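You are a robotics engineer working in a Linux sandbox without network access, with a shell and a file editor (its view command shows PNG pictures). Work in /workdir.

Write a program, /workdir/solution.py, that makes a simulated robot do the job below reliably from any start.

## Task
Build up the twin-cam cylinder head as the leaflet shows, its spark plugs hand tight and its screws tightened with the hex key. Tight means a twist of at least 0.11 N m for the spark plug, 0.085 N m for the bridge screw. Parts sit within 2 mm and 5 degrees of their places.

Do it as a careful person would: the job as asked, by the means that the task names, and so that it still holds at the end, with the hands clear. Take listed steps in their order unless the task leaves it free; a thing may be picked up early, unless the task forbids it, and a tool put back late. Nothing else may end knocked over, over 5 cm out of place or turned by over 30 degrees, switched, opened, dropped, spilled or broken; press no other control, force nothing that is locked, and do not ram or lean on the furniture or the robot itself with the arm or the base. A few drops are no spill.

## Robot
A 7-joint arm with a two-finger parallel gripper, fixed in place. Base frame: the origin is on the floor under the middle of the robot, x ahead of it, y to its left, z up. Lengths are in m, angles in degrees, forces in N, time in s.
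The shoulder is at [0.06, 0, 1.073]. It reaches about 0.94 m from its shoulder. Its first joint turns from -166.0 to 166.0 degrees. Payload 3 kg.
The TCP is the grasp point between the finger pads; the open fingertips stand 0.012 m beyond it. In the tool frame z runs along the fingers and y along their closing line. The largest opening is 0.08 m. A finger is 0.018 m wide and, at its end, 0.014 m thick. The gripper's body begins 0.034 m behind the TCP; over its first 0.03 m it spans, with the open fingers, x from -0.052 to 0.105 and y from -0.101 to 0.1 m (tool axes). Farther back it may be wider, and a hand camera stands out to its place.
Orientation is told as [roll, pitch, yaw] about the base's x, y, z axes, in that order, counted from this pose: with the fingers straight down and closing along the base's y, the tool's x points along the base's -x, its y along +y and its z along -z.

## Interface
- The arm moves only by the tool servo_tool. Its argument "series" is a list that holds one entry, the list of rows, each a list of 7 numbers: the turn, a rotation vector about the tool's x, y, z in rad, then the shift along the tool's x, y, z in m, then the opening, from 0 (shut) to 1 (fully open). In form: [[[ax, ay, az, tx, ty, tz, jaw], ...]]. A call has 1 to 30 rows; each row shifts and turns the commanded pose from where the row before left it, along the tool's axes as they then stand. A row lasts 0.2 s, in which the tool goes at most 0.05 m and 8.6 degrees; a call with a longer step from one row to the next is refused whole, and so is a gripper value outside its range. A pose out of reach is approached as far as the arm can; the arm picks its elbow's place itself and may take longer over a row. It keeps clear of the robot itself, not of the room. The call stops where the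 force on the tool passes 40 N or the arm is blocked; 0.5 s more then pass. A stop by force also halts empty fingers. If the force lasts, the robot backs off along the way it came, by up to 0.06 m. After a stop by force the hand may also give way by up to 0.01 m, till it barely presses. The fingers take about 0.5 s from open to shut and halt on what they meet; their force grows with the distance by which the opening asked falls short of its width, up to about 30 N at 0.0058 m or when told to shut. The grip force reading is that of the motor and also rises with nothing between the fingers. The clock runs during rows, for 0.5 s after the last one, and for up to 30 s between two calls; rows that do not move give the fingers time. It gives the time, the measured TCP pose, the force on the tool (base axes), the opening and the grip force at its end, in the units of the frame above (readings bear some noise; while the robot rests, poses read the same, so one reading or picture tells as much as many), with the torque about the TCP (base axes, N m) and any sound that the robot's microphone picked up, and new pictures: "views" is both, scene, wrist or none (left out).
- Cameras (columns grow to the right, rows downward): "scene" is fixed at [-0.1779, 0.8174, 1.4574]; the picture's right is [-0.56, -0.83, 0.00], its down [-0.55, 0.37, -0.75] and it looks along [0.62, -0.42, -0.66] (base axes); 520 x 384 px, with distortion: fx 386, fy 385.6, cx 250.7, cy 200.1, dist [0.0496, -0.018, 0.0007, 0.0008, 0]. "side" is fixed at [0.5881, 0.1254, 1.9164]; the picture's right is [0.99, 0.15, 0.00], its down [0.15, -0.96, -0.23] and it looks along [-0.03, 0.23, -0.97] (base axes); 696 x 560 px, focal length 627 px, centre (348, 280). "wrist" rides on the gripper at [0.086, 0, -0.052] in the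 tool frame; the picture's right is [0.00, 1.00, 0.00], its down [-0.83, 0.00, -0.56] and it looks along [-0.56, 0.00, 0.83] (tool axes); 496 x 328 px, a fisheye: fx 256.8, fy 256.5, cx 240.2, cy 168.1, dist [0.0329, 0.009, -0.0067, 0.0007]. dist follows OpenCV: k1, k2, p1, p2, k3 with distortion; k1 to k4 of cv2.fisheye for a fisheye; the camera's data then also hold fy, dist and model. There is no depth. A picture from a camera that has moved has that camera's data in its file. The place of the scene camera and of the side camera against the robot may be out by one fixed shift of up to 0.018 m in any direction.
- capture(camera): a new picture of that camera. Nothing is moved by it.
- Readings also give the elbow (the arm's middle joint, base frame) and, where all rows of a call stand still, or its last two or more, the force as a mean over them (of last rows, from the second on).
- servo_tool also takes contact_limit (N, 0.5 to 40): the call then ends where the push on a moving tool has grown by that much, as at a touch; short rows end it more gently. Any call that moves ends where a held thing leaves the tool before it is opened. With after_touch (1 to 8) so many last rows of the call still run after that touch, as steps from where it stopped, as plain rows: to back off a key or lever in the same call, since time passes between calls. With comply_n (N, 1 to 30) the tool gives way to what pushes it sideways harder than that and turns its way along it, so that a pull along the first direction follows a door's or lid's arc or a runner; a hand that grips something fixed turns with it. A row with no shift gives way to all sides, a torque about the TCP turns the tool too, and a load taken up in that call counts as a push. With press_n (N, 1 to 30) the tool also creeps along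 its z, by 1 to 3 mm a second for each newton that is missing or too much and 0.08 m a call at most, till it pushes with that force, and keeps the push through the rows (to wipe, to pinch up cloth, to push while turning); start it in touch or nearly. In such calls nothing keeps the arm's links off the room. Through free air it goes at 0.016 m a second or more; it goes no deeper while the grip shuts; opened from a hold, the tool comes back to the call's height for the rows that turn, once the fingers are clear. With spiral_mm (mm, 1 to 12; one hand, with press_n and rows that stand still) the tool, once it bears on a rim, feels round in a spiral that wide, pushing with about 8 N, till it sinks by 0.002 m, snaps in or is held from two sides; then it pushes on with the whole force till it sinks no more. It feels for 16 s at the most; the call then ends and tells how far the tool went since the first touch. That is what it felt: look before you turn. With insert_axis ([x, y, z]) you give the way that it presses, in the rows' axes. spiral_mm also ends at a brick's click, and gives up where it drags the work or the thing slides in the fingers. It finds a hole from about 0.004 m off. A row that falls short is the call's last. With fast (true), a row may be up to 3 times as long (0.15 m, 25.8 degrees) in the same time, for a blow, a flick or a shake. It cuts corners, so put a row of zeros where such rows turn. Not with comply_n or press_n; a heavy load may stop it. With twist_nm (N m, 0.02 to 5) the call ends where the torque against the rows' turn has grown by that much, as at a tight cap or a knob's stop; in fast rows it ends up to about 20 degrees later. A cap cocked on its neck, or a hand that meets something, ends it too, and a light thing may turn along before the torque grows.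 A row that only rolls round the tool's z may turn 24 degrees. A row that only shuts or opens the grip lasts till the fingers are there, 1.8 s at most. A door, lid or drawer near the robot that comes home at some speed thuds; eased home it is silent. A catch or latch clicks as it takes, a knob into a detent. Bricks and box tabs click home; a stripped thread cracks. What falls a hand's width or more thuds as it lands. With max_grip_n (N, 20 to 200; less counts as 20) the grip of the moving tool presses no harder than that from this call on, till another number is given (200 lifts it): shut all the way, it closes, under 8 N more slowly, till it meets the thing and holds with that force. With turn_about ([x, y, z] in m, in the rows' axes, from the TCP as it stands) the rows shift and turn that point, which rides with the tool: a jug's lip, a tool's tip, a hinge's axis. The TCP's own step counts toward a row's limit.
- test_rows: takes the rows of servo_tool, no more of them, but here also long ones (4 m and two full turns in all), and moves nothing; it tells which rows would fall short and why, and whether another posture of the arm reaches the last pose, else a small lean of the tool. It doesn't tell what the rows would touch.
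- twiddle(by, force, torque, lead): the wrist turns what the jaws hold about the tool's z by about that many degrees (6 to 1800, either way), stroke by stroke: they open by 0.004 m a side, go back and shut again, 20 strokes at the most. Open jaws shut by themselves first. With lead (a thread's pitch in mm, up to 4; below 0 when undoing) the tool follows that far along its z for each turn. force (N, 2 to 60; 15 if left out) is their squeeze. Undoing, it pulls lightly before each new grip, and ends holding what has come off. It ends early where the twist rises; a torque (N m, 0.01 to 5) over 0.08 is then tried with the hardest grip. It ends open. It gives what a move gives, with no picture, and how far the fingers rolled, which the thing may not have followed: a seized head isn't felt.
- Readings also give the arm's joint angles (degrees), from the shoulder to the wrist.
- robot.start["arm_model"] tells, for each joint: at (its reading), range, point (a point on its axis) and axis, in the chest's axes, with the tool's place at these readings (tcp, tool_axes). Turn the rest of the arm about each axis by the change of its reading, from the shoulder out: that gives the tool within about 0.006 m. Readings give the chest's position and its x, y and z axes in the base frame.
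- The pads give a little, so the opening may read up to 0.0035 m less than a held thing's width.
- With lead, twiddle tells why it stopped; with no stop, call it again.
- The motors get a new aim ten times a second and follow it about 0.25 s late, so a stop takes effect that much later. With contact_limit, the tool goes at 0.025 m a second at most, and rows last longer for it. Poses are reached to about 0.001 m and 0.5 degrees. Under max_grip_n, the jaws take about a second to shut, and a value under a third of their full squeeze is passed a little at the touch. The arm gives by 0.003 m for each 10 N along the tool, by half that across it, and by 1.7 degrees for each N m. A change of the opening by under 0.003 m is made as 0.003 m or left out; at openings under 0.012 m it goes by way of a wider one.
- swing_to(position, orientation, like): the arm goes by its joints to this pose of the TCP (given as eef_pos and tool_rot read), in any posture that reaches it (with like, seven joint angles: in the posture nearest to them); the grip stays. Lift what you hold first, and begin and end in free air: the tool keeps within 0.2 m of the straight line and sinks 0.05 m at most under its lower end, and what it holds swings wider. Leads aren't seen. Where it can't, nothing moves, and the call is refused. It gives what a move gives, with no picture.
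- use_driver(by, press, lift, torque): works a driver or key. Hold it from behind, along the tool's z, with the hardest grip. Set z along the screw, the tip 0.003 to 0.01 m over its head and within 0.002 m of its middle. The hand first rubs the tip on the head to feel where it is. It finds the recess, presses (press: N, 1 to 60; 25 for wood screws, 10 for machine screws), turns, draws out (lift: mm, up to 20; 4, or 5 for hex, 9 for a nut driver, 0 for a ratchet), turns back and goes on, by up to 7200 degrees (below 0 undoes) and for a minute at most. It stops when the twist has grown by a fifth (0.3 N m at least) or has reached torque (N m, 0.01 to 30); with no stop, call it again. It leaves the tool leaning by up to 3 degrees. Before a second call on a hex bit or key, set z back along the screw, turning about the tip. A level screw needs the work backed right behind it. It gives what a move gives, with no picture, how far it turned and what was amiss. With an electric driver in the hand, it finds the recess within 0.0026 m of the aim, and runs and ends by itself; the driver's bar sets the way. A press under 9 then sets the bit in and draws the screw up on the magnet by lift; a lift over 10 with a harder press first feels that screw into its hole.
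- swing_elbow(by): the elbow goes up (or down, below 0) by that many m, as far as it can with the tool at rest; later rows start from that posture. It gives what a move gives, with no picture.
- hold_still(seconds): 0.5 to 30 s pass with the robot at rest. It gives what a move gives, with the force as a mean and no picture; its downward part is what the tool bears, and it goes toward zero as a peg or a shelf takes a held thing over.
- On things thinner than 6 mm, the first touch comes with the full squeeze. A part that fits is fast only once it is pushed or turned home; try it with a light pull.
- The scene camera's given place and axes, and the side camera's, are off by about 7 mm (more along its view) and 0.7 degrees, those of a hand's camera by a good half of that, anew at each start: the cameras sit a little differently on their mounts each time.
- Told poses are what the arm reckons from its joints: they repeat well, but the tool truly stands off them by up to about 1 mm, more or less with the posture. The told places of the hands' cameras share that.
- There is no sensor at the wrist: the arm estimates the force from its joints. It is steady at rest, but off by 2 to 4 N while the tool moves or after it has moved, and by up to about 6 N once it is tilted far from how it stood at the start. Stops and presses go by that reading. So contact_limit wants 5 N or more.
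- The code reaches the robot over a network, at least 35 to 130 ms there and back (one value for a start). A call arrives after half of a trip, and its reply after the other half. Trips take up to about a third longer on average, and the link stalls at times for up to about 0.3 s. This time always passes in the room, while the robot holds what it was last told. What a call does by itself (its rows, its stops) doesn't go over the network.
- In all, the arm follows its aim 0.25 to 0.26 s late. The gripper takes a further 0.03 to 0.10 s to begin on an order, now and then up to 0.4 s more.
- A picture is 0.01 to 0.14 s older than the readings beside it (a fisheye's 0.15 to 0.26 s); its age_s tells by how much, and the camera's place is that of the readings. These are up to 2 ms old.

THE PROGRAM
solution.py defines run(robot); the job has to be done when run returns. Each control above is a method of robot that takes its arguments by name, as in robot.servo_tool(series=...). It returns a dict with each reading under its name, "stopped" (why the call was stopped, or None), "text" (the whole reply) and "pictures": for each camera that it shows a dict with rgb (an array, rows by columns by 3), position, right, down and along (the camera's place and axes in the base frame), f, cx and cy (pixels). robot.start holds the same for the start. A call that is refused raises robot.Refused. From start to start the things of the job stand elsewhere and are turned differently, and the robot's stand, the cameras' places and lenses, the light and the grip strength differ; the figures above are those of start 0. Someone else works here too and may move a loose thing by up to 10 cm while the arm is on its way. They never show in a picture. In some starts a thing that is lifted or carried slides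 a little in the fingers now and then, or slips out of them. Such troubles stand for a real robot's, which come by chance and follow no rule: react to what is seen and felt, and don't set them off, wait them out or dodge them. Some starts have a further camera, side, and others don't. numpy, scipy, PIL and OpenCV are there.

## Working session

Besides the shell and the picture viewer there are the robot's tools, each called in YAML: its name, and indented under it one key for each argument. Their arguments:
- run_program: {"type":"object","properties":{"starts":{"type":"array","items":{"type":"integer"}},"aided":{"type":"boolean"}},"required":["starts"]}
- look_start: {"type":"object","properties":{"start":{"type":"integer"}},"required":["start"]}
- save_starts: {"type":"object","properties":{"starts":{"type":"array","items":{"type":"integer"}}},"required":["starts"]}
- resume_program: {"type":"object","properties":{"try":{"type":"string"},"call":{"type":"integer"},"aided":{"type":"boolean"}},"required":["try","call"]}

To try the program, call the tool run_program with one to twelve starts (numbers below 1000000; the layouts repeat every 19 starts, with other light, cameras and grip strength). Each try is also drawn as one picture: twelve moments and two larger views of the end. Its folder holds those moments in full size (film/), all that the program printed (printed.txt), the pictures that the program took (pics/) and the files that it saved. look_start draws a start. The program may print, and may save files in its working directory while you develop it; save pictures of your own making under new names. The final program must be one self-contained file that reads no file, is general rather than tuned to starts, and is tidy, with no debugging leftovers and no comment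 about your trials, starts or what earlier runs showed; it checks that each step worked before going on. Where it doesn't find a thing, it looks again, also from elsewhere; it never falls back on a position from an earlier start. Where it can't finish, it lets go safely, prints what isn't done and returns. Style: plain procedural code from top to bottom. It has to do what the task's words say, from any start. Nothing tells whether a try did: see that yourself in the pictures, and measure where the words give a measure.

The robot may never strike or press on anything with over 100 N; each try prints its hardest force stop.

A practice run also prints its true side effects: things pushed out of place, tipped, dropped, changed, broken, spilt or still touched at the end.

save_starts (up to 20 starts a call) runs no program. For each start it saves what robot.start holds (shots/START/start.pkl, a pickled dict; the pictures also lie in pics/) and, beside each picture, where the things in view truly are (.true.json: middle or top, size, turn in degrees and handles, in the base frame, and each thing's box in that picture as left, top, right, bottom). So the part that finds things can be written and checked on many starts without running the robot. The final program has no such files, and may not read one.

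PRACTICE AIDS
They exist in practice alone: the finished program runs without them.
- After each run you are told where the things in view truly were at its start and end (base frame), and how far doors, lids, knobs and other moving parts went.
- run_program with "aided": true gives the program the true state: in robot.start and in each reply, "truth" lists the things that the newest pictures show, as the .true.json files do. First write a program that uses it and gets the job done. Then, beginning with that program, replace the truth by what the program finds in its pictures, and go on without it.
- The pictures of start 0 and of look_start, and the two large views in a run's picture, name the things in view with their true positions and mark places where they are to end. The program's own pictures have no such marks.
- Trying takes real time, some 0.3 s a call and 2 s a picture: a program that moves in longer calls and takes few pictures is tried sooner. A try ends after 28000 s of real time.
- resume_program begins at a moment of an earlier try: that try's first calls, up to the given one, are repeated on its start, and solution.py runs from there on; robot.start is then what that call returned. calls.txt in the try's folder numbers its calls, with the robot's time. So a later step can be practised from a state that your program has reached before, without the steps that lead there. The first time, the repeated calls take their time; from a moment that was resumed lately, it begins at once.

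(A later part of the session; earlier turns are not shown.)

```bash
cd /workdir && wc -l src/* && cat src/10_geometry* src/20_arm*
```

```text
   155 src/10_geometry.py
   142 src/20_arm.py
   100 src/30_edges.py
   170 src/35_shapes.py
   135 src/40_head.py
    55 src/45_find_head.py
   252 src/50_survey.py
   235 src/60_plan.py
   121 src/65_move.py
   330 src/70_handle.py
   193 src/75_drag.py
   236 src/80_job.py
  2124 total
"""Builds up the twin-cam cylinder head: plugs, tappets, camshafts, bridges, screws.

Lengths are in m and angles in degrees; a pose is a 4 x 4 matrix in the base frame.
"""
import cv2
import numpy as np
from scipy.ndimage import gaussian_filter1d, maximum_filter1d, minimum_filter1d
from scipy.optimize import least_squares
from scipy.spatial import ConvexHull
from scipy.spatial.transform import Rotation

X, Y, Z = np.eye(3)
SHOULDER = np.array([0.06, 0.0, 1.073])
STRETCH = 0.716                 # from the shoulder to the wrist, with the elbow nearly straight

arm = {}        # the robot, its newest readings and its kinematics
room = {}       # the camera's mount, the head's pose, the bench's height
things = []     # what has been found: kind, pose, and whether it is fitted


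class Trouble(Exception):
    """A step did not work out, and may be tried again."""


class Lost(Exception):
    """The job cannot be finished."""


# ---------------------------------------------------------------- poses

def unit(v):
    v = np.asarray(v, float)
    return v / (np.linalg.norm(v, axis=-1, keepdims=True) + 1e-12)


def frame(rotation=np.eye(3), place=(0, 0, 0)):
    pose = np.eye(4)
    pose[:3, :3], pose[:3, 3] = rotation, place
    return pose


def shift(*place):
    return frame(place=np.ravel(place))


def turn(axis, degrees):
    return frame(Rotation.from_rotvec(unit(axis) * np.radians(degrees)).as_matrix())


def nudge(x):
    """The pose of a shift x[:3] and a rotation vector x[3:6] (rad)."""
    return frame(Rotation.from_rotvec(x[3:6]).as_matrix(), x[:3])


def inverse(pose):
    return np.linalg.inv(pose)


def apply(pose, points):
    return np.asarray(points, float) @ pose[:3, :3].T + pose[:3, 3]


def angle(a, b):
    return np.degrees(np.arccos(np.clip((unit(a) * unit(b)).sum(-1), -1, 1)))


def heading(v):
    return np.degrees(np.arctan2(v[1], v[0]))


def wrap(degrees):
    return (degrees + 180) % 360 - 180


def azimuth(place):
    return heading(place - SHOULDER)


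def radius(place):
    return np.linalg.norm((place - SHOULDER)[..., :2], axis=-1)


def apart(a, b):
    """How far two poses differ: m and degrees."""
    d = inverse(a) @ b
    return np.linalg.norm(d[:3, 3]), np.degrees(Rotation.from_matrix(d[:3, :3]).magnitude())


def swing(a, b):
    """The shortest turn that takes direction a to direction b."""
    across = np.cross(a, b)
    return turn(across if np.linalg.norm(across) > 1e-9 else X, angle(a, b))


DOWN = turn(Y, 180)     # the tool with its fingers straight down


def posture(place, spin, lean=0.0):
    """A tool pose: spun from the radial direction, its fingers leaning outward."""
    return shift(place) @ turn(Z, azimuth(place)) @ turn(Y, -lean) @ turn(Z, spin) @ DOWN


# ---------------------------------------------------------------- cameras

def camera(picture):
    axes = np.array([picture['right'], picture['down'], picture['along']], float).T
    return dict(rgb=picture['rgb'].astype(np.float32),
                pose=frame(Rotation.from_matrix(axes).as_matrix(), picture['position']),
                focal=np.array([picture['f'], picture.get('fy', picture['f'])]),
                centre=np.array([picture['cx'], picture['cy']]),
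                dist=np.array(picture.get('dist', np.zeros(5)), float),
                fisheye=picture.get('model') == 'fisheye')


def project(cam, points):
    q = apply(inverse(cam['pose']), points)
    k, r = cam['dist'], np.hypot(q[..., 0], q[..., 1]) + 1e-12
    if cam['fisheye']:
        t = np.minimum(np.arctan2(r, q[..., 2]), 1.45)
        bent = t * (1 + k[0] * t ** 2 + k[1] * t ** 4 + k[2] * t ** 6 + k[3] * t ** 8)
    else:
        t = np.minimum(r / np.maximum(q[..., 2], 1e-6), 1.5)
        bent = t * (1 + k[0] * t ** 2 + k[1] * t ** 4)
    return cam['centre'] + cam['focal'] * q[..., :2] * (bent / r)[..., None]


def rays(cam, pixels):
    u = (np.asarray(pixels, float) - cam['centre']) / cam['focal']
    k, bent = cam['dist'], np.linalg.norm(u, axis=-1) + 1e-12
    t = bent
    for _ in range(8):
        higher = k[2] * t ** 6 + k[3] * t ** 8 if cam['fisheye'] else 0
        t = bent / (1 + k[0] * t ** 2 + k[1] * t ** 4 + higher)
    t = t if cam['fisheye'] else np.arctan(t)
    local = np.concatenate([u * (np.sin(t) / bent)[..., None], np.cos(t)[..., None]], -1)
    return local @ cam['pose'][:3, :3].T


def on_level(cam, pixels, z):
    way, eye = rays(cam, pixels), cam['pose'][:3, 3]
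    return eye + way * ((z - eye[2]) / np.minimum(way[..., 2], -1e-3))[..., None]


def sample(image, pixels):
    """The image's values at these pixels; zero outside it."""
    flat = pixels.reshape(int(np.prod(pixels.shape[:-2])), pixels.shape[-2], 2).astype(np.float32)
    values = cv2.remap(image, flat[..., 0], flat[..., 1], cv2.INTER_LINEAR) if flat.size else np.zeros(0)
    return values.reshape(pixels.shape[:-1] + image.shape[2:])


def grid(half_x, half_y, step):
    x, y = np.meshgrid(np.arange(-half_x, half_x + step / 2, step), np.arange(-half_y, half_y + step / 2, step))
    return np.stack([x, y, 0 * x], -1)


# ---------------------------------------------------------------- the arm

def call(name, **arguments):
    """Use one of the robot's controls and keep its readings."""
    try:
        reply = getattr(arm['robot'], name)(**arguments)
    except arm['robot'].Refused as refusal:
        raise Trouble(refusal)
    take_readings(reply)
    return reply


def take_readings(reply):
    if 'eef_pos' in reply:
        rotation = Rotation.from_euler('xyz', reply['tool_rot'], degrees=True).as_matrix()
        arm.update(pose=frame(rotation, reply['eef_pos']) @ DOWN, opening=reply['opening'],
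                   force=np.array(reply['wrist_force']), joints=np.array(reply['joint angles']))


def chain(joints):
    """Tool poses, joint axes and joint points for rows of joint angles."""
    model = arm['model']
    rotation, offset = np.tile(np.eye(3), (len(joints), 1, 1)), np.tile(arm['chest'], (len(joints), 1))
    axes, points = [], []
    for j in range(7):
        axes.append(rotation @ unit(model['axis'][j]))
        points.append(rotation @ np.array(model['point'][j]) + offset)
        step = Rotation.from_rotvec(axes[j] * np.radians(joints[:, j:j + 1] - model['at'][j])).as_matrix()
        rotation = step @ rotation
        offset = np.einsum('nij,nj->ni', step, offset - points[j]) + points[j]
    poses = np.tile(np.eye(4), (len(joints), 1, 1))
    poses[:, :3, :3] = rotation @ Rotation.from_matrix(np.array(model['tool_axes']).T).as_matrix()
    poses[:, :3, 3] = rotation @ np.array(model['tcp']) + offset
    return poses, np.stack(axes, 1), np.stack(points, 1)


def spin_of(pose):
    """The tool's turn about its own axis, counted from the radial direction, within the last joint's range."""
    upright = swing(pose[:3, 2], -Z) @ pose
    return wrap(heading(-upright[:3, 0]) - azimuth(pose[:3, 3]) - 45) + 45


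def solve_joints(poses, seeds=None):
    """Joint angles, elbow up, for each tool pose, and whether the pose is reached well inside the joints' ranges."""
    poses = np.array(poses)
    low, high = np.array(arm['model']['range']).T + [[7], [-7]]
    high[3], low[3] = 168, 29
    easy = np.array([[azimuth(p[:3, 3]), 30, 0, 105, 0, 50, -spin_of(p)] for p in poses])
    joints = np.clip(easy if seeds is None else seeds, low, high)
    for n in range(45):
        now, axes, points = chain(joints)
        miss = np.concatenate([poses[:, :3, 3] - now[:, :3, 3], 0.2 * Rotation.from_matrix(
            poses[:, :3, :3] @ now[:, :3, :3].transpose(0, 2, 1)).as_rotvec()], 1)
        slope = np.concatenate([np.cross(axes, now[:, None, :3, 3] - points), 0.2 * axes], 2).transpose(0, 2, 1)
        pull = np.radians(easy - joints) * np.array([0.1, 0, 0.3, 0, 0.05, 0, 0]) * (n < 25 and seeds is None)
        free = np.ones_like(joints)
        for _ in range(2):
            used = slope * free[:, None]
            rest = miss - np.einsum('nij,nj->ni', used, pull)
            gain = np.linalg.solve(used @ used.transpose(0, 2, 1) + 2e-4 * np.eye(6), rest[..., None])
            step = np.degrees((used.transpose(0, 2, 1) @ gain)[..., 0] + pull * free)
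            free = free * ~(((joints <= low) & (step < 0)) | ((joints >= high) & (step > 0)))
        step *= np.minimum(1, 15 / (np.abs(step).max(1, keepdims=True) + 1e-9))
        joints = np.clip(joints + step, low, high)
    return joints, np.linalg.norm(miss, axis=1) < 0.0004


def rows_along(poses, step=0.04, start=None):
    """Rows that take the tool through these poses in straight lines."""
    rows, here = [], arm['pose'] if start is None else start
    for goal in poses:
        spin = Rotation.from_matrix(here[:3, :3].T @ goal[:3, :3]).as_rotvec()
        way = goal[:3, 3] - here[:3, 3]
        n = int(max(1, np.ceil(np.linalg.norm(way) / step), np.ceil(np.degrees(np.linalg.norm(spin)) / 8)))
        for i in range(n):
            axes = here[:3, :3] @ Rotation.from_rotvec(spin * i / n).as_matrix()
            rows.append([*map(float, spin / n), *map(float, axes.T @ way / n), arm['jaw']])
        here = goal
    return rows


def still(n=1):
    return [[0.0] * 6 + [arm['jaw']] for _ in range(n)]


def send(rows, **options):
    for i in range(0, len(rows), 30):
        reply = call('servo_tool', series=[rows[i:i + 30]], **options)
        if reply['stopped']:
            break
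    return reply


def move(*poses, step=0.04):
    """Go through free air in straight lines."""
    for way in (poses, poses[-1:]):
        reply = send(rows_along(way, step))
        off, askew = apart(arm['pose'], poses[-1])
        if reply['stopped'] or off > 0.03:
            break
        if off < 0.004 and askew < 2:
            return
    raise Trouble('the arm did not get there: %s' % reply['stopped'])


def settle(goal, tolerance=0.0004):
    """Come to a pose exactly. The arm ignores very short steps, so it comes in anew from a little above."""
    for _ in range(4):
        off, askew = apart(arm['pose'], goal)
        if off < tolerance and askew < 0.3:
            return
        above = shift(0, 0, 0.004) @ goal
        wide = [above @ turn((1, 1, 1), 1.5)] if askew >= 0.3 else []
        if send(rows_along(wide + [above, goal]) + still())['stopped']:
            raise Trouble('the arm met something')


def set_jaws(opening, **options):
    arm['jaw'] = float(np.clip(opening / 0.08, 0, 1))
    return send(still(3), **options)


def lower(goal, limit=6):
    """Go slowly to a pose, and stop at a touch. Tells how far above that pose the tool ends."""
    for _ in range(2):
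        way = arm['pose'][:3, 3] - goal[:3, 3]
        near = shift(way * min(1, 0.008 / np.linalg.norm(way))) @ goal
        rows = rows_along([near], 0.004) if np.linalg.norm(way) > 0.009 else []
        send(rows + rows_along([goal], 0.0015, near if rows else None), contact_limit=limit)
        short = arm['pose'][2, 3] - goal[2, 3]
        if short < 0.002:
            break
    return short


def push_down(force, rows=None, **options):
    """Press straight down with a force, through some rows or at rest."""
    return send(rows or still(8), press_n=force, insert_axis=(-arm['pose'][2, :3]).tolist(), **options)


def rise(height, way=Z):
    move(shift(height * way) @ arm['pose'], step=0.015)
```

```bash
cd /workdir && cat src/70_handle* src/80_job*
```

```text
# ---------------------------------------------------------------- taking and putting

# Things that hold the key or a camshaft: where that then stands in their frames, and how deep it has gone in.
HOSTS = {'stand': ([(0, 0, 0.112)], 0.030), 'block': ([(-0.095, 0, 0.111), (-0.035, 0, 0.111)], 0.011),
         'rack': ([(0, -0.04, 0.036), (0, 0.04, 0.036)], 0.011)}


def hosts(kind):
    return of_kind('rack') if kind in CAMS else of_kind('block') + of_kind('stand') if kind == 'key' else []


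def has_slipped():
    return arm['load'] is not None and arm['opening'] < arm['width'] - 0.003


def check_grip():
    if has_slipped():
        raise Trouble('the %s has slipped out of the fingers' % arm['load']['kind'])


def way_out(tool, way=Z):
    """The way along which open fingers come and go; a rolled hand keeps square to their closing line."""
    roll = tool[2, 1]
    return way if abs(roll) < 0.08 else (Z - roll * tool[:3, 1]) / (1 - roll ** 2)


def stand_off(tools, way):
    """The poses from which open fingers come in along a way to these poses of the tool."""
    terrain, points = relief(0.004), np.vstack([fingers(0.08), PALM])
    lifts = np.full(len(tools), 0.045)
    for _ in range(20):
        poses = np.array([shift(lift * way_out(tool, way)) @ tool for lift, tool in zip(lifts, tools)])
        lifts += 0.005 * (headroom(terrain, poses, points) < 0.008)
    return poses


def approach(thing, tool, opening, way=Z):
    """Look at a thing from above, and bring the fingers down to it. Gives False if it is not just where it was thought to be."""
    kind, before, above = thing['kind'], thing['pose'], stand_off([tool], way)[0] @ inverse(tool)
    arm['aim'], way = tool, way_out(tool, way)
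    travel(above @ tool)
    cam = look()
    if refit([cam], thing, reaches=(10, 6, 4, 2)) < 0.45:
        arm['failed'].append(tool)
        thing['pose'] = before
        find_again(thing)
        return False
    off, askew = apart(before, thing['pose'])
    if off > 0.002 or askew > 4:
        return False
    tool = thing['pose'] @ inverse(before) @ tool
    make_room(tool)
    set_jaws(opening)
    move(shift(-0.006 * way) @ above @ tool)
    if lower(tool) > 0.003:
        rise(0.04, way)
        look_round(tool[:3, 3])
        raise Trouble('the fingers met something on the way to the %s' % kind)
    return True


def grasp(thing, number):
    """Shut the fingers on a thing. They centre it and set it square, but do not shift it along the pads."""
    grip = GRIPS[thing['kind']][number]
    nominal = inverse(grip['pose'])
    seen = min(inverse(arm['pose']) @ likenesses(thing['kind'], thing['pose']), key=lambda pose: np.abs(pose - nominal).sum())
    error = seen @ grip['pose']
    set_jaws(0)
    if arm['opening'] < 0.003 or not (grip['use'] > FIT or abs(arm['opening'] + 0.0008 - grip['width']) < 0.002):
        set_jaws(grip['opening'])
        rise(0.04, way_out(arm['pose']))
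        find_again(thing)
        raise Trouble('the fingers did not get hold of the %s' % thing['kind'])
    held = shift(error[0, 3], 0, error[2, 3]) @ turn(Y, np.degrees(error[0, 2])) @ nominal
    arm.update(load=thing, grip=grip, number=number, held=held, width=arm['opening'])


def seeming_shift(cam, kind, a, b):
    """How far apart, in m across the line of sight, two poses of a thing are."""
    sights = [apply(pose, corners_of(kind)) - cam['pose'][:3, 3] for pose in (a, b)]
    return (np.radians(angle(*sights)) * np.linalg.norm(sights[0], axis=1)).mean()


def gauge(cam):
    """See how the load sits in the fingers, in which it may have slid or turned. Tells how far it has moved there."""
    cam, thing = mount_camera(dict(cam)), arm['load']
    pose = cam['tool'] @ arm['held']
    outline = outline_among(thing, pose)
    marks = outline(apply(inverse(pose), cam['pose'][:3, 3]))
    slides = np.mgrid[-3:10.1:0.8, -9:9.1:1.5, -10:10.1:1].reshape(3, -1).T
    poses = np.array([shift(0, 0, -down / 1000) @ cam['tool'] @ shift(along / 1000, 0, 0) @ turn(Y, tilt) @ arm['held']
                      for down, along, tilt in slides])
    strength = edge_strength(cam, marks, poses)
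    crosswise, far = abs(marks[:, 3:6] @ arm['held'][1, :3]) > 0.7, apply(arm['held'], marks[:, :3])[:, 2] > 0.06
    scores = sum(strength[:, group].mean(1) for group in (crosswise & far, crosswise & ~far, ~crosswise) if group.any())
    best = poses[np.argmax(scores / (scores.max() + 1e-6) - np.abs(slides) @ [0.006, 0.01, 0.008])]
    seen, share = fit_pose([cam], outline, best, (0.001, 0.0003, 0.001, 0.5, 1, 0.5), (4, 2.5, 2), cam['tool'])
    moved = seeming_shift(cam, thing['kind'], pose, seen)
    if share > 0.4 and (moved > 0.003 or thing['kind'] == 'key'):
        arm['held'] = inverse(cam['tool']) @ seen
        return moved
    return 0.0


def gauge_key(tool):
    """See how the key sits in the fingers, near a pose of the tool, at a place where the bare bench lies behind its tip."""
    poses = np.array([shift(offset) @ tool for offset in sorted(grid(0.24, 0.24, 0.02).reshape(-1, 3), key=np.linalg.norm)])
    tip, terrain = apply(arm['held'], TIP), relief(0.02)
    sight = tip - room['mount'][:3, 3]
    behind = tip + np.linspace(0, (room['bench'] - apply(tool, tip)[2]) / (tool[2, :3] @ sight), 30)[:, None] * sight
    good = (headroom(terrain, poses, behind) > -0.001) & (headroom(terrain, poses, hand_points()) > 0.005)
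    good &= inward(poses[:, :3, 3] + tool[:3, :3] @ behind[-1]) > 0
    good[good] = solve_joints(poses[good])[1]
    travel(poses[good.argmax()])
    gauge(look())


def let_go():
    """Open the fingers a little, and draw them off."""
    thing = arm['load']
    thing['pose'] = upright(thing['kind'], arm['pose'] @ arm['held'])
    arm['load'] = None
    set_jaws(max(arm['grip']['opening'], arm['opening'] + 2 * PLAY))
    rise(0.04, way_out(arm['pose']))


def aimed(tool):
    """A tool pose that was planned for the grip as it should be, set right for the grip as it is."""
    return tool @ inverse(arm['grip']['pose']) @ inverse(arm['held'])


def set_down(tool):
    """Put the load down on the bench, and see how it has come to lie."""
    thing, arm['aim'] = arm['load'], tool
    travel(shift(0, 0, 0.03) @ tool)
    make_room(tool)
    lower(shift(0, 0, 0.0005) @ tool)
    let_go()
    find_again(thing)


def insert(tool, depth, host=None):
    """Lower the load into a hole or a bearing, which guides it over the last stretch of this depth, and let go of it there."""
    kind, arm['aim'] = arm['load']['kind'], tool
    hover = shift(0, 0, depth + (0.045 if kind in CAMS else 0.028))
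    if kind == 'key':
        gauge_key(hover @ tool)
    travel(hover @ aimed(tool))
    cam = look()
    if host:
        before = host['pose']
        if refit([cam], host) < 0.4:
            find_again(host)
            raise Trouble('the %s is not where it was' % host['kind'])
        tool = host['pose'] @ inverse(before) @ tool
    if kind in RODS + ('bridge',) and gauge(cam):
        raise Trouble('the %s has slid in the fingers' % kind)
    goal = aimed(tool)
    make_room(goal)
    settle(shift(0, 0, depth + 0.006) @ goal)
    if lower(goal) > 0.002:
        push_down(10, **{} if kind in CAMS else dict(spiral_mm=4))
    check_grip()
    if arm['pose'][2, 3] > goal[2, 3] + depth - 0.003:
        rise(depth + 0.02)
        raise Trouble('the %s does not go into its place' % kind)
    let_go()


def stow(tool):
    """Put the key into its stand or the block, or a camshaft into the rack, whichever the tool's pose is meant for."""
    thing = arm['load']
    kind, place = thing['kind'], (tool @ inverse(arm['grip']['pose']))[:2, 3]
    host = min(hosts(kind), key=lambda host: np.linalg.norm(host['pose'][:2, 3] - place) / size_of(host['kind']))
    insert(tool, HOSTS[host['kind']][1], host)
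    if locate(pictures_of(middle_of(kind, thing['pose']), 0.22, 3), thing) < 0.45:
        find_again(thing)
        raise Trouble('the %s has not stayed in the %s' % (kind, host['kind']))


# ---------------------------------------------------------------- choosing grips and stopovers

SPOTS = grid(0.65, 0.35, 0.005) - DECK * Z      # places on the bench, in the head's frame


def inward(points):
    """How far points lie inside the part of the bench over which things were found spread."""
    spots = apply(inverse(room['head']), points)[..., :2]
    return np.minimum(spots - room['spread'].min(0), room['spread'].max(0) - spots).min(-1)


def gaps(thing, height):
    """For each spot, how far it is to any other thing that is higher than this."""
    level, to_map = relief(0, thing)
    cells = tuple((apply(to_map @ room['head'], SPOTS)[..., :2] * 1000).astype(int).transpose(2, 0, 1))
    return cv2.distanceTransform(np.uint8(level <= height), cv2.DIST_L2, 3)[cells] / 1000


def worth(thing):
    """How well each spot suits a thing that is to be taken from there: clear of others, and in easy reach."""
    places, half = apply(room['head'], SPOTS), size_of(thing['kind']) / 2
    return (np.minimum(gaps(thing, 0.001) / (half + 0.05), 1) + np.minimum(gaps(thing, 0.06) / (half + 0.15), 1)
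            + np.minimum(inward(places) / (half + 0.04), 1) - ((radius(places) - 0.6) / 0.3) ** 2)


def stopovers(thing):
    """Poses in which a thing can be left on the way, to be taken anew. A camshaft would roll on the bench."""
    kind, poses = thing['kind'], []
    if hosts(kind):
        turns = ([turn(Z, yaw) @ turn(X, roll) for yaw in (0, 180) for roll in range(0, 360, 18)] if kind in CAMS
                 else [turn(Z, yaw) for yaw in range(0, 180, 15)])
        poses = np.array([host['pose'] @ shift(spot) @ way for host in hosts(kind) for spot in HOSTS[host['kind']][0] for way in turns])
        return poses[headroom(relief(0, thing), poses, surface_of(kind)) > (-0.004 if kind in CAMS else -0.04)]
    value, rests = worth(thing), STOCK[kind][1][kind in CAMS:]
    terrain, points = relief(0.012, thing), apply(rests[0], surface_of(kind)) * [1, 1, 0]
    for _ in range(2 if kind in TAPPETS else 4):
        spot = SPOTS[np.unravel_index(value.argmax(), value.shape)]
        value[np.linalg.norm(SPOTS - spot, axis=2) < 0.12] = -np.inf
        for yaw in range(0, 360, 90 if kind in TAPPETS else 30):
            place = room['head'] @ shift(spot) @ turn(Z, yaw)
            if inward(apply(place, points)).min() > 0 and headroom(terrain, place[None], points)[0] > -0.001:
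                poses += [place @ rest for rest in rests]
    return poses


def by_stopovers(thing, to_go):
    """For each grip, the cost of reaching the goal by way of stopovers, and the tool's pose at the first of them."""
    kind, maps, tables = thing['kind'], surroundings(thing), []
    for pose in stopovers(thing):
        costs, tools = grip_costs(kind, pose, (FIT, CARRY), maps)
        tables.append((costs, costs, tools))
        for tilt in (-22, 22) if kind in TAPPETS else ():       # let go of aslant, a tappet settles by itself
            aslant = shift(0, 0, 0.0047) @ pose @ shift(0, 0, 0.012) @ turn(Y, tilt) @ shift(0, 0, -0.012)
            tables.append((costs + 4, *grip_costs(kind, aslant, (CARRY,), maps)))
    if not tables:
        raise Trouble('there is no room to put the %s down' % kind)
    takes, puts, tools = (np.array(part) for part in zip(*tables))
    onward = to_go
    for _ in range(5):
        total = puts + 5 + (takes + onward).min(1, keepdims=True)
        onward = np.minimum(to_go, total.min(0))
    return total.min(0), tools[total.argmin(0), np.arange(len(to_go))]


def stop_over(tool):
    if hosts(arm['load']['kind']):
        stow(tool)
    else:
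        set_down(tool)


def put_aside(to_go=None):
    """Leave the load at a stopover, which suits what is to follow if that is known."""
    thing = arm['load']
    costs, tools = by_stopovers(thing, np.zeros(len(GRIPS[thing['kind']])) if to_go is None else to_go)
    if np.isinf(costs[arm['number']]):
        raise Trouble('there is no room to put the %s down' % thing['kind'])
    stop_over(tools[arm['number']])


def outward(thing):
    """The slope on which the hand leans away from the nearest side of the head."""
    x, y, _ = apply(inverse(room['head']), middle_of(thing['kind'], thing['pose']))
    return (0.8 * np.sign(x), 0) if abs(x) - 0.02 > abs(y) else (0, 0.8 * np.sign(y))


def best_pick(candidates, to_go):
    """The cheapest way to take one of these things, given what each grip costs from there on."""
    best = dict(cost=np.inf)
    for aslant in (False, True):
        for thing in candidates:
            slope = outward(thing) if aslant else (0, 0)
            way = room['head'][:3, :3] @ (*slope, 1)
            costs, tools = grip_costs(thing['kind'], thing['pose'], (FIT, CARRY), surroundings(thing, slope), np.isfinite(to_go))
            some = np.flatnonzero(np.isfinite(costs))
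            if aslant and len(some):
                costs[some[~solve_joints(stand_off(tools[some], way))[1]]] = np.inf
            n = np.argmin(costs + to_go)
            if costs[n] + to_go[n] < best['cost']:
                best = dict(cost=costs[n] + to_go[n], thing=thing, number=n, tool=tools[n], way=way)
        if np.isfinite(best['cost']):
            break
    return best


def pick_up(plan):
    thing = plan['thing']
    if not approach(thing, plan['tool'], GRIPS[thing['kind']][plan['number']]['opening'], plan['way']):
        return False
    grasp(thing, plan['number'])
    rise(0.045 if thing['kind'] == 'key' else 0.025, plan['way'])
    check_grip()
    return True


def on_head(thing):
    return middle_of(thing['kind'], thing['pose'])[2] > room['head'][2, 3] - 0.01 and thing['kind'] != 'key'


def fetch(kind, goal, uses=(FIT,), wanted=True):
    """Get a loose thing into a grip that suits a goal, by way of better places if need be. Gives the tool's pose at the goal."""
    for _ in range(20):
        if arm['load'] and arm['load']['kind'] != kind:
            put_aside()
        strays = [thing for thing in loose(kind) if on_head(thing)][:1]
        to_go, ends = grip_costs(kind, goal, uses, surroundings(strays[0] if strays else None), wanted)
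        if np.isinf(to_go.min()):
            raise Trouble('the hand does not get to the place of the %s' % kind)
        if arm['load']:
            if np.isfinite(to_go[arm['number']]):
                return ends[arm['number']]
            put_aside(to_go)
            continue
        candidates = strays or loose(kind)
        plan = best_pick([thing for thing in candidates if kind in CAMS or not strays and (kind not in RODS or lies_flat(thing))], to_go)
        if plan['cost'] >= to_go.min() + 7:
            via, stops = by_stopovers(candidates[0], to_go)
            detour = best_pick(candidates, via)
            if detour['cost'] < plan['cost']:
                if pick_up(detour):
                    stop_over(stops[detour['number']])
                continue
            if np.isinf(plan['cost']):
                dislodge(candidates, np.minimum(via, to_go) - to_go.min())
                continue
        if pick_up(plan):
            return ends[plan['number']]
    raise Trouble('no %s could be taken' % kind)


# ---------------------------------------------------------------- the job

# In the leaflet's order: the kind, its seat in the head's frame, the height over the seat at which it is let go of,
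# and how deep it has gone in by then.
PARTS = ([('plug', (x, 0, -0.012), 0.006, 0.006) for x in (-PLUG_X, PLUG_X)]
         + [('large tappet', (x, CAM_Y, -0.0146), 0.004, 0.0106) for x in BORE_X]
         + [('small tappet', (x, -CAM_Y, -0.0146), 0.004, 0.0106) for x in BORE_X]
         + [('inlet cam', (0, CAM_Y, WALL), 0, 0.011), ('exhaust cam', (0, -CAM_Y, WALL), 0, 0.011)]
         + [('bridge', (x, 0, WALL), 0, 0.0085) for x in (-WALL_X, WALL_X)]
         + [('screw', (x, y, 0.0207), 0.009, 0.0108) for x in (-WALL_X, WALL_X) for y in (-SCREW_Y, SCREW_Y)])
DRIVEN = 0.0446         # the height over the deck of the key's tip in a screw that is home


def recover():
    """After a mishap: look for what has been dropped, or put down what is held so that it is taken anew."""
    arm['failed'].append(arm['aim'])
    thing = arm['load']
    if has_slipped():
        thing['pose'], arm['load'] = arm['pose'] @ arm['held'], None
        set_jaws(arm['grip']['opening'])
        find_again(thing)
    elif thing and thing['kind'] != 'key':
        put_aside()


def persist(step, *arguments):
    for attempt in range(6):
        try:
            if attempt:
                recover()
            return step(*arguments)
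        except Trouble as trouble:
            print('Trying again:', trouble)
    raise Lost('a step failed again and again')


def is_seated(thing, seat, views):
    """Whether a thing's pose, as these pictures gave it, is that of its seat."""
    kind = thing['kind']
    return (all(seeming_shift(view, kind, upright(kind, seat), thing['pose']) < 0.002 for view in views)
            and angle(seat[:3, 2], thing['pose'][:3, 2]) < (4 if kind in CAMS else 5.5))


def sits(thing, seat):
    """Whether a picture shows a thing in its seat."""
    thing['pose'], cam = upright(thing['kind'], seat), look()
    return refit([cam], thing, 0.001, 1) > 0.4 and is_seated(thing, seat, [cam])


def second_look(thing, seat):
    """The same from several sides. If the thing is not in its seat, this finds where it is."""
    cams, tries = pictures_of(middle_of(thing['kind'], seat), 0.2, 3), []
    for height in (0, 0.005, 0.01):
        thing['pose'] = upright(thing['kind'], shift(0, 0, height) @ seat)
        refit(cams, thing, 0.003, 5, (9, 6, 4))
        if thing['kind'] in CAMS:
            fit_roll(cams, thing, range(-60, 61, 15))
        tries.append((refit(cams, thing, 0.001, 2), thing['pose']))
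    share, thing['pose'] = max(tries, key=lambda item: item[0])
    if share < 0.4:
        find_again(thing)
    return share >= 0.4 and is_seated(thing, seat, cams)


def press_home(thing, seat):
    """Press a thing down with the shut fingertips; tells whether it then stands at its seat's height."""
    thing['pose'] = seat
    costs, tools = grip_costs(thing['kind'], seat, (PRESS,), surroundings(thing))
    tool = arm['aim'] = tools[costs.argmin()]
    travel(shift(0, 0, 0.04) @ tool)
    set_jaws(0)
    move(shift(0, 0, 0.02) @ tool)
    high = lower(shift(0, 0, -0.003) @ tool, 8) - 0.003
    if high > 0.0015:
        push_down(22)
        high = arm['pose'][2, 3] - tool[2, 3]
    rise(0.04)
    return abs(high) < 0.0015


def tighten_plug(plug, seat):
    """Screw a plug in with the fingers; tells whether it has come tight at its seat's height."""
    top = posture(apply(seat, 0.064 * Z), 45)
    travel(shift(0, 0, 0.04) @ top)
    set_jaws(0.04)
    lower(top)
    for _ in range(6):
        stopped = call('twiddle', by=1800, force=15, torque=0.2, lead=1.25)['stopped']
        if stopped:
            break
    set_jaws(0.04)
    rise(0.05)
    return bool(stopped) and (sits(plug, seat) or second_look(plug, seat))


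def place(kind, pose, depth):
    tool = fetch(kind, pose)
    thing = arm['load']
    insert(tool, depth)
    return thing


def roll_back(thing, seat):
    """Turn a camshaft that lies in its bearings till its lobes stand as they should."""
    to_go, ends = grip_costs(thing['kind'], seat, (FIT,), surroundings(thing))
    plan = best_pick([thing], to_go)
    if np.isfinite(plan['cost']) and approach(thing, plan['tool'], GRIPS[thing['kind']][plan['number']]['opening']):
        grasp(thing, plan['number'])
        send(rows_along([shift(0, 0, 0.001) @ aimed(ends[plan['number']])]) + still())
        let_go()


def confirm(thing, seat):
    """Whether a part that has just been put in sits as it should."""
    if thing['kind'] not in CAMS:
        return (sits if thing['kind'] in RODS else press_home)(thing, seat) or second_look(thing, seat)
    for _ in range(3):
        if second_look(thing, seat):
            return True
        if not any(thing is other for other in things) or apart(thing['pose'], seat)[0] > 0.002:
            break
        roll_back(thing, seat)
    return False


def install(kind, seat, drop, depth):
    """Fit a part of this kind, anew if it does not come to sit as it should."""
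    for _ in range(4):
        thing = persist(place, kind, shift(0, 0, drop) @ seat, depth)
        if persist(confirm, thing, shift(0, 0, drop if kind == 'plug' else 0) @ seat):
            break
    else:
        raise Lost('the %s does not come to sit in its place' % kind)
    if kind == 'plug':
        thing['tight'] = any(persist(tighten_plug, thing, seat) for _ in range(2))
    forget(thing)
    things.append(dict(thing, pose=seat, fitted=True))


def hold_key(screw):
    """Get the key into the hand so that it sits straight there."""
    for _ in range(3):
        fetch('key', room['head'] @ shift(0, -SCREW_Y, 0.18))
        gauge_key(posture(apply(screw['pose'], 0.165 * Z), 45))
        off, askew = apart(arm['held'], inverse(arm['grip']['pose']))
        if off < 0.008 and askew < 4.5:
            return
        put_aside()
    raise Trouble('the key does not sit straight in the fingers')


def tighten_screw(screw):
    """Drive a screw home with the key; tells whether it has come tight at the right depth."""
    hold_key(screw)
    top, tip = apply(screw['pose'], 0.0306 * Z), apply(arm['held'], TIP)
    tools = [posture(top + 0.005 * Z, 45, lean) @ shift(-tip) for lean in np.arange(0, 5, 0.25)]
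    stretches = np.linalg.norm(chain(solve_joints(tools)[0])[2][:, 5] - SHOULDER, axis=1)
    tool = arm['aim'] = tools[np.argmin(np.maximum(stretches, STRETCH))]       # it leans only as much as the reach calls for
    travel(shift(0, 0, 0.01) @ tool)
    settle(tool)
    for _ in range(8):
        stopped = call('use_driver', by=3600, press=10, lift=5, torque=0.25)['stopped']
        if stopped or has_slipped():
            break
        if angle(arm['pose'][:3, 2], tool[:3, 2]) > 1.5:
            pivot = apply(arm['pose'], tip)
            send(rows_along([shift(pivot) @ swing(arm['pose'][:3, 2], tool[:3, 2]) @ shift(-pivot) @ arm['pose']]))
    end = arm['pose']       # on its way out the key is rocked about its shaft, so that it does not stick
    send(rows_along([end @ turn(Z, -0.5 - 2 * (n % 2)) @ shift(0, 0, -0.0012 * n) for n in range(1, 16)]))
    check_grip()
    return 'twist' in (stopped or '') and apply(end, tip)[2] < room['head'][2, 3] + DRIVEN + 0.003


def return_key():
    stand = loose('stand')[0]['pose']
    stow(fetch('key', shift(apply(stand, HOSTS['stand'][0][0])) @ turn(Z, room['key yaw']), (FIT, CARRY)))


def prepare():
    persist(find_head)
    persist(take_stock, FIRST_ROWS)
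    if missing():
        persist(take_stock, SECOND_ROWS)
    room['key yaw'] = heading(loose('key')[0]['pose'][:3, 0])
    room['spread'] = apply(inverse(room['head']), [middle_of(thing['kind'], thing['pose']) for thing in things])[:, :2]


def fitted(kind):
    return [thing for thing in of_kind(kind) if thing['fitted']]


def build():
    for kind, spot, drop, depth in PARTS:
        seat = room['head'] @ shift(spot)
        if not any(apart(thing['pose'], seat)[0] < 0.005 for thing in fitted(kind)):
            install(kind, seat, drop, depth)
    for screw in fitted('screw'):
        screw['tight'] = screw.get('tight') or any(persist(tighten_screw, screw) for _ in range(3))
    persist(return_key)
    room['key back'] = True


def wind_up():
    """Put down whatever is still in the hand, and take the hand clear."""
    if arm['load'] and not has_slipped():
        put_aside()
    if 'head' in room:
        travel(posture(apply(room['head'], (0, -0.1, 0.25)), 0))


def report():
    for kind in dict.fromkeys(part[0] for part in PARTS):
        short = STOCK[kind][0] - len(fitted(kind))
        slack = sum(not thing.get('tight') for thing in fitted(kind)) if kind in RODS else 0
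        if short or slack:
            print('Not done: %s, %d not fitted and %d not known to be tight' % (kind, short, slack))
    if not room.get('key back'):
        print('Not done: the key is not known to be back in its stand')


def run(robot):
    start_up(robot)
    try:
        prepare()
        build()
    except (Lost, Trouble) as reason:
        print('Stopped:', reason)
    try:
        persist(wind_up)
    except Lost:
        if arm['load']:
            lower(shift(0, 0, room['bench'] - arm['pose'][2, 3]) @ arm['pose'])
            let_go()
    report()
```

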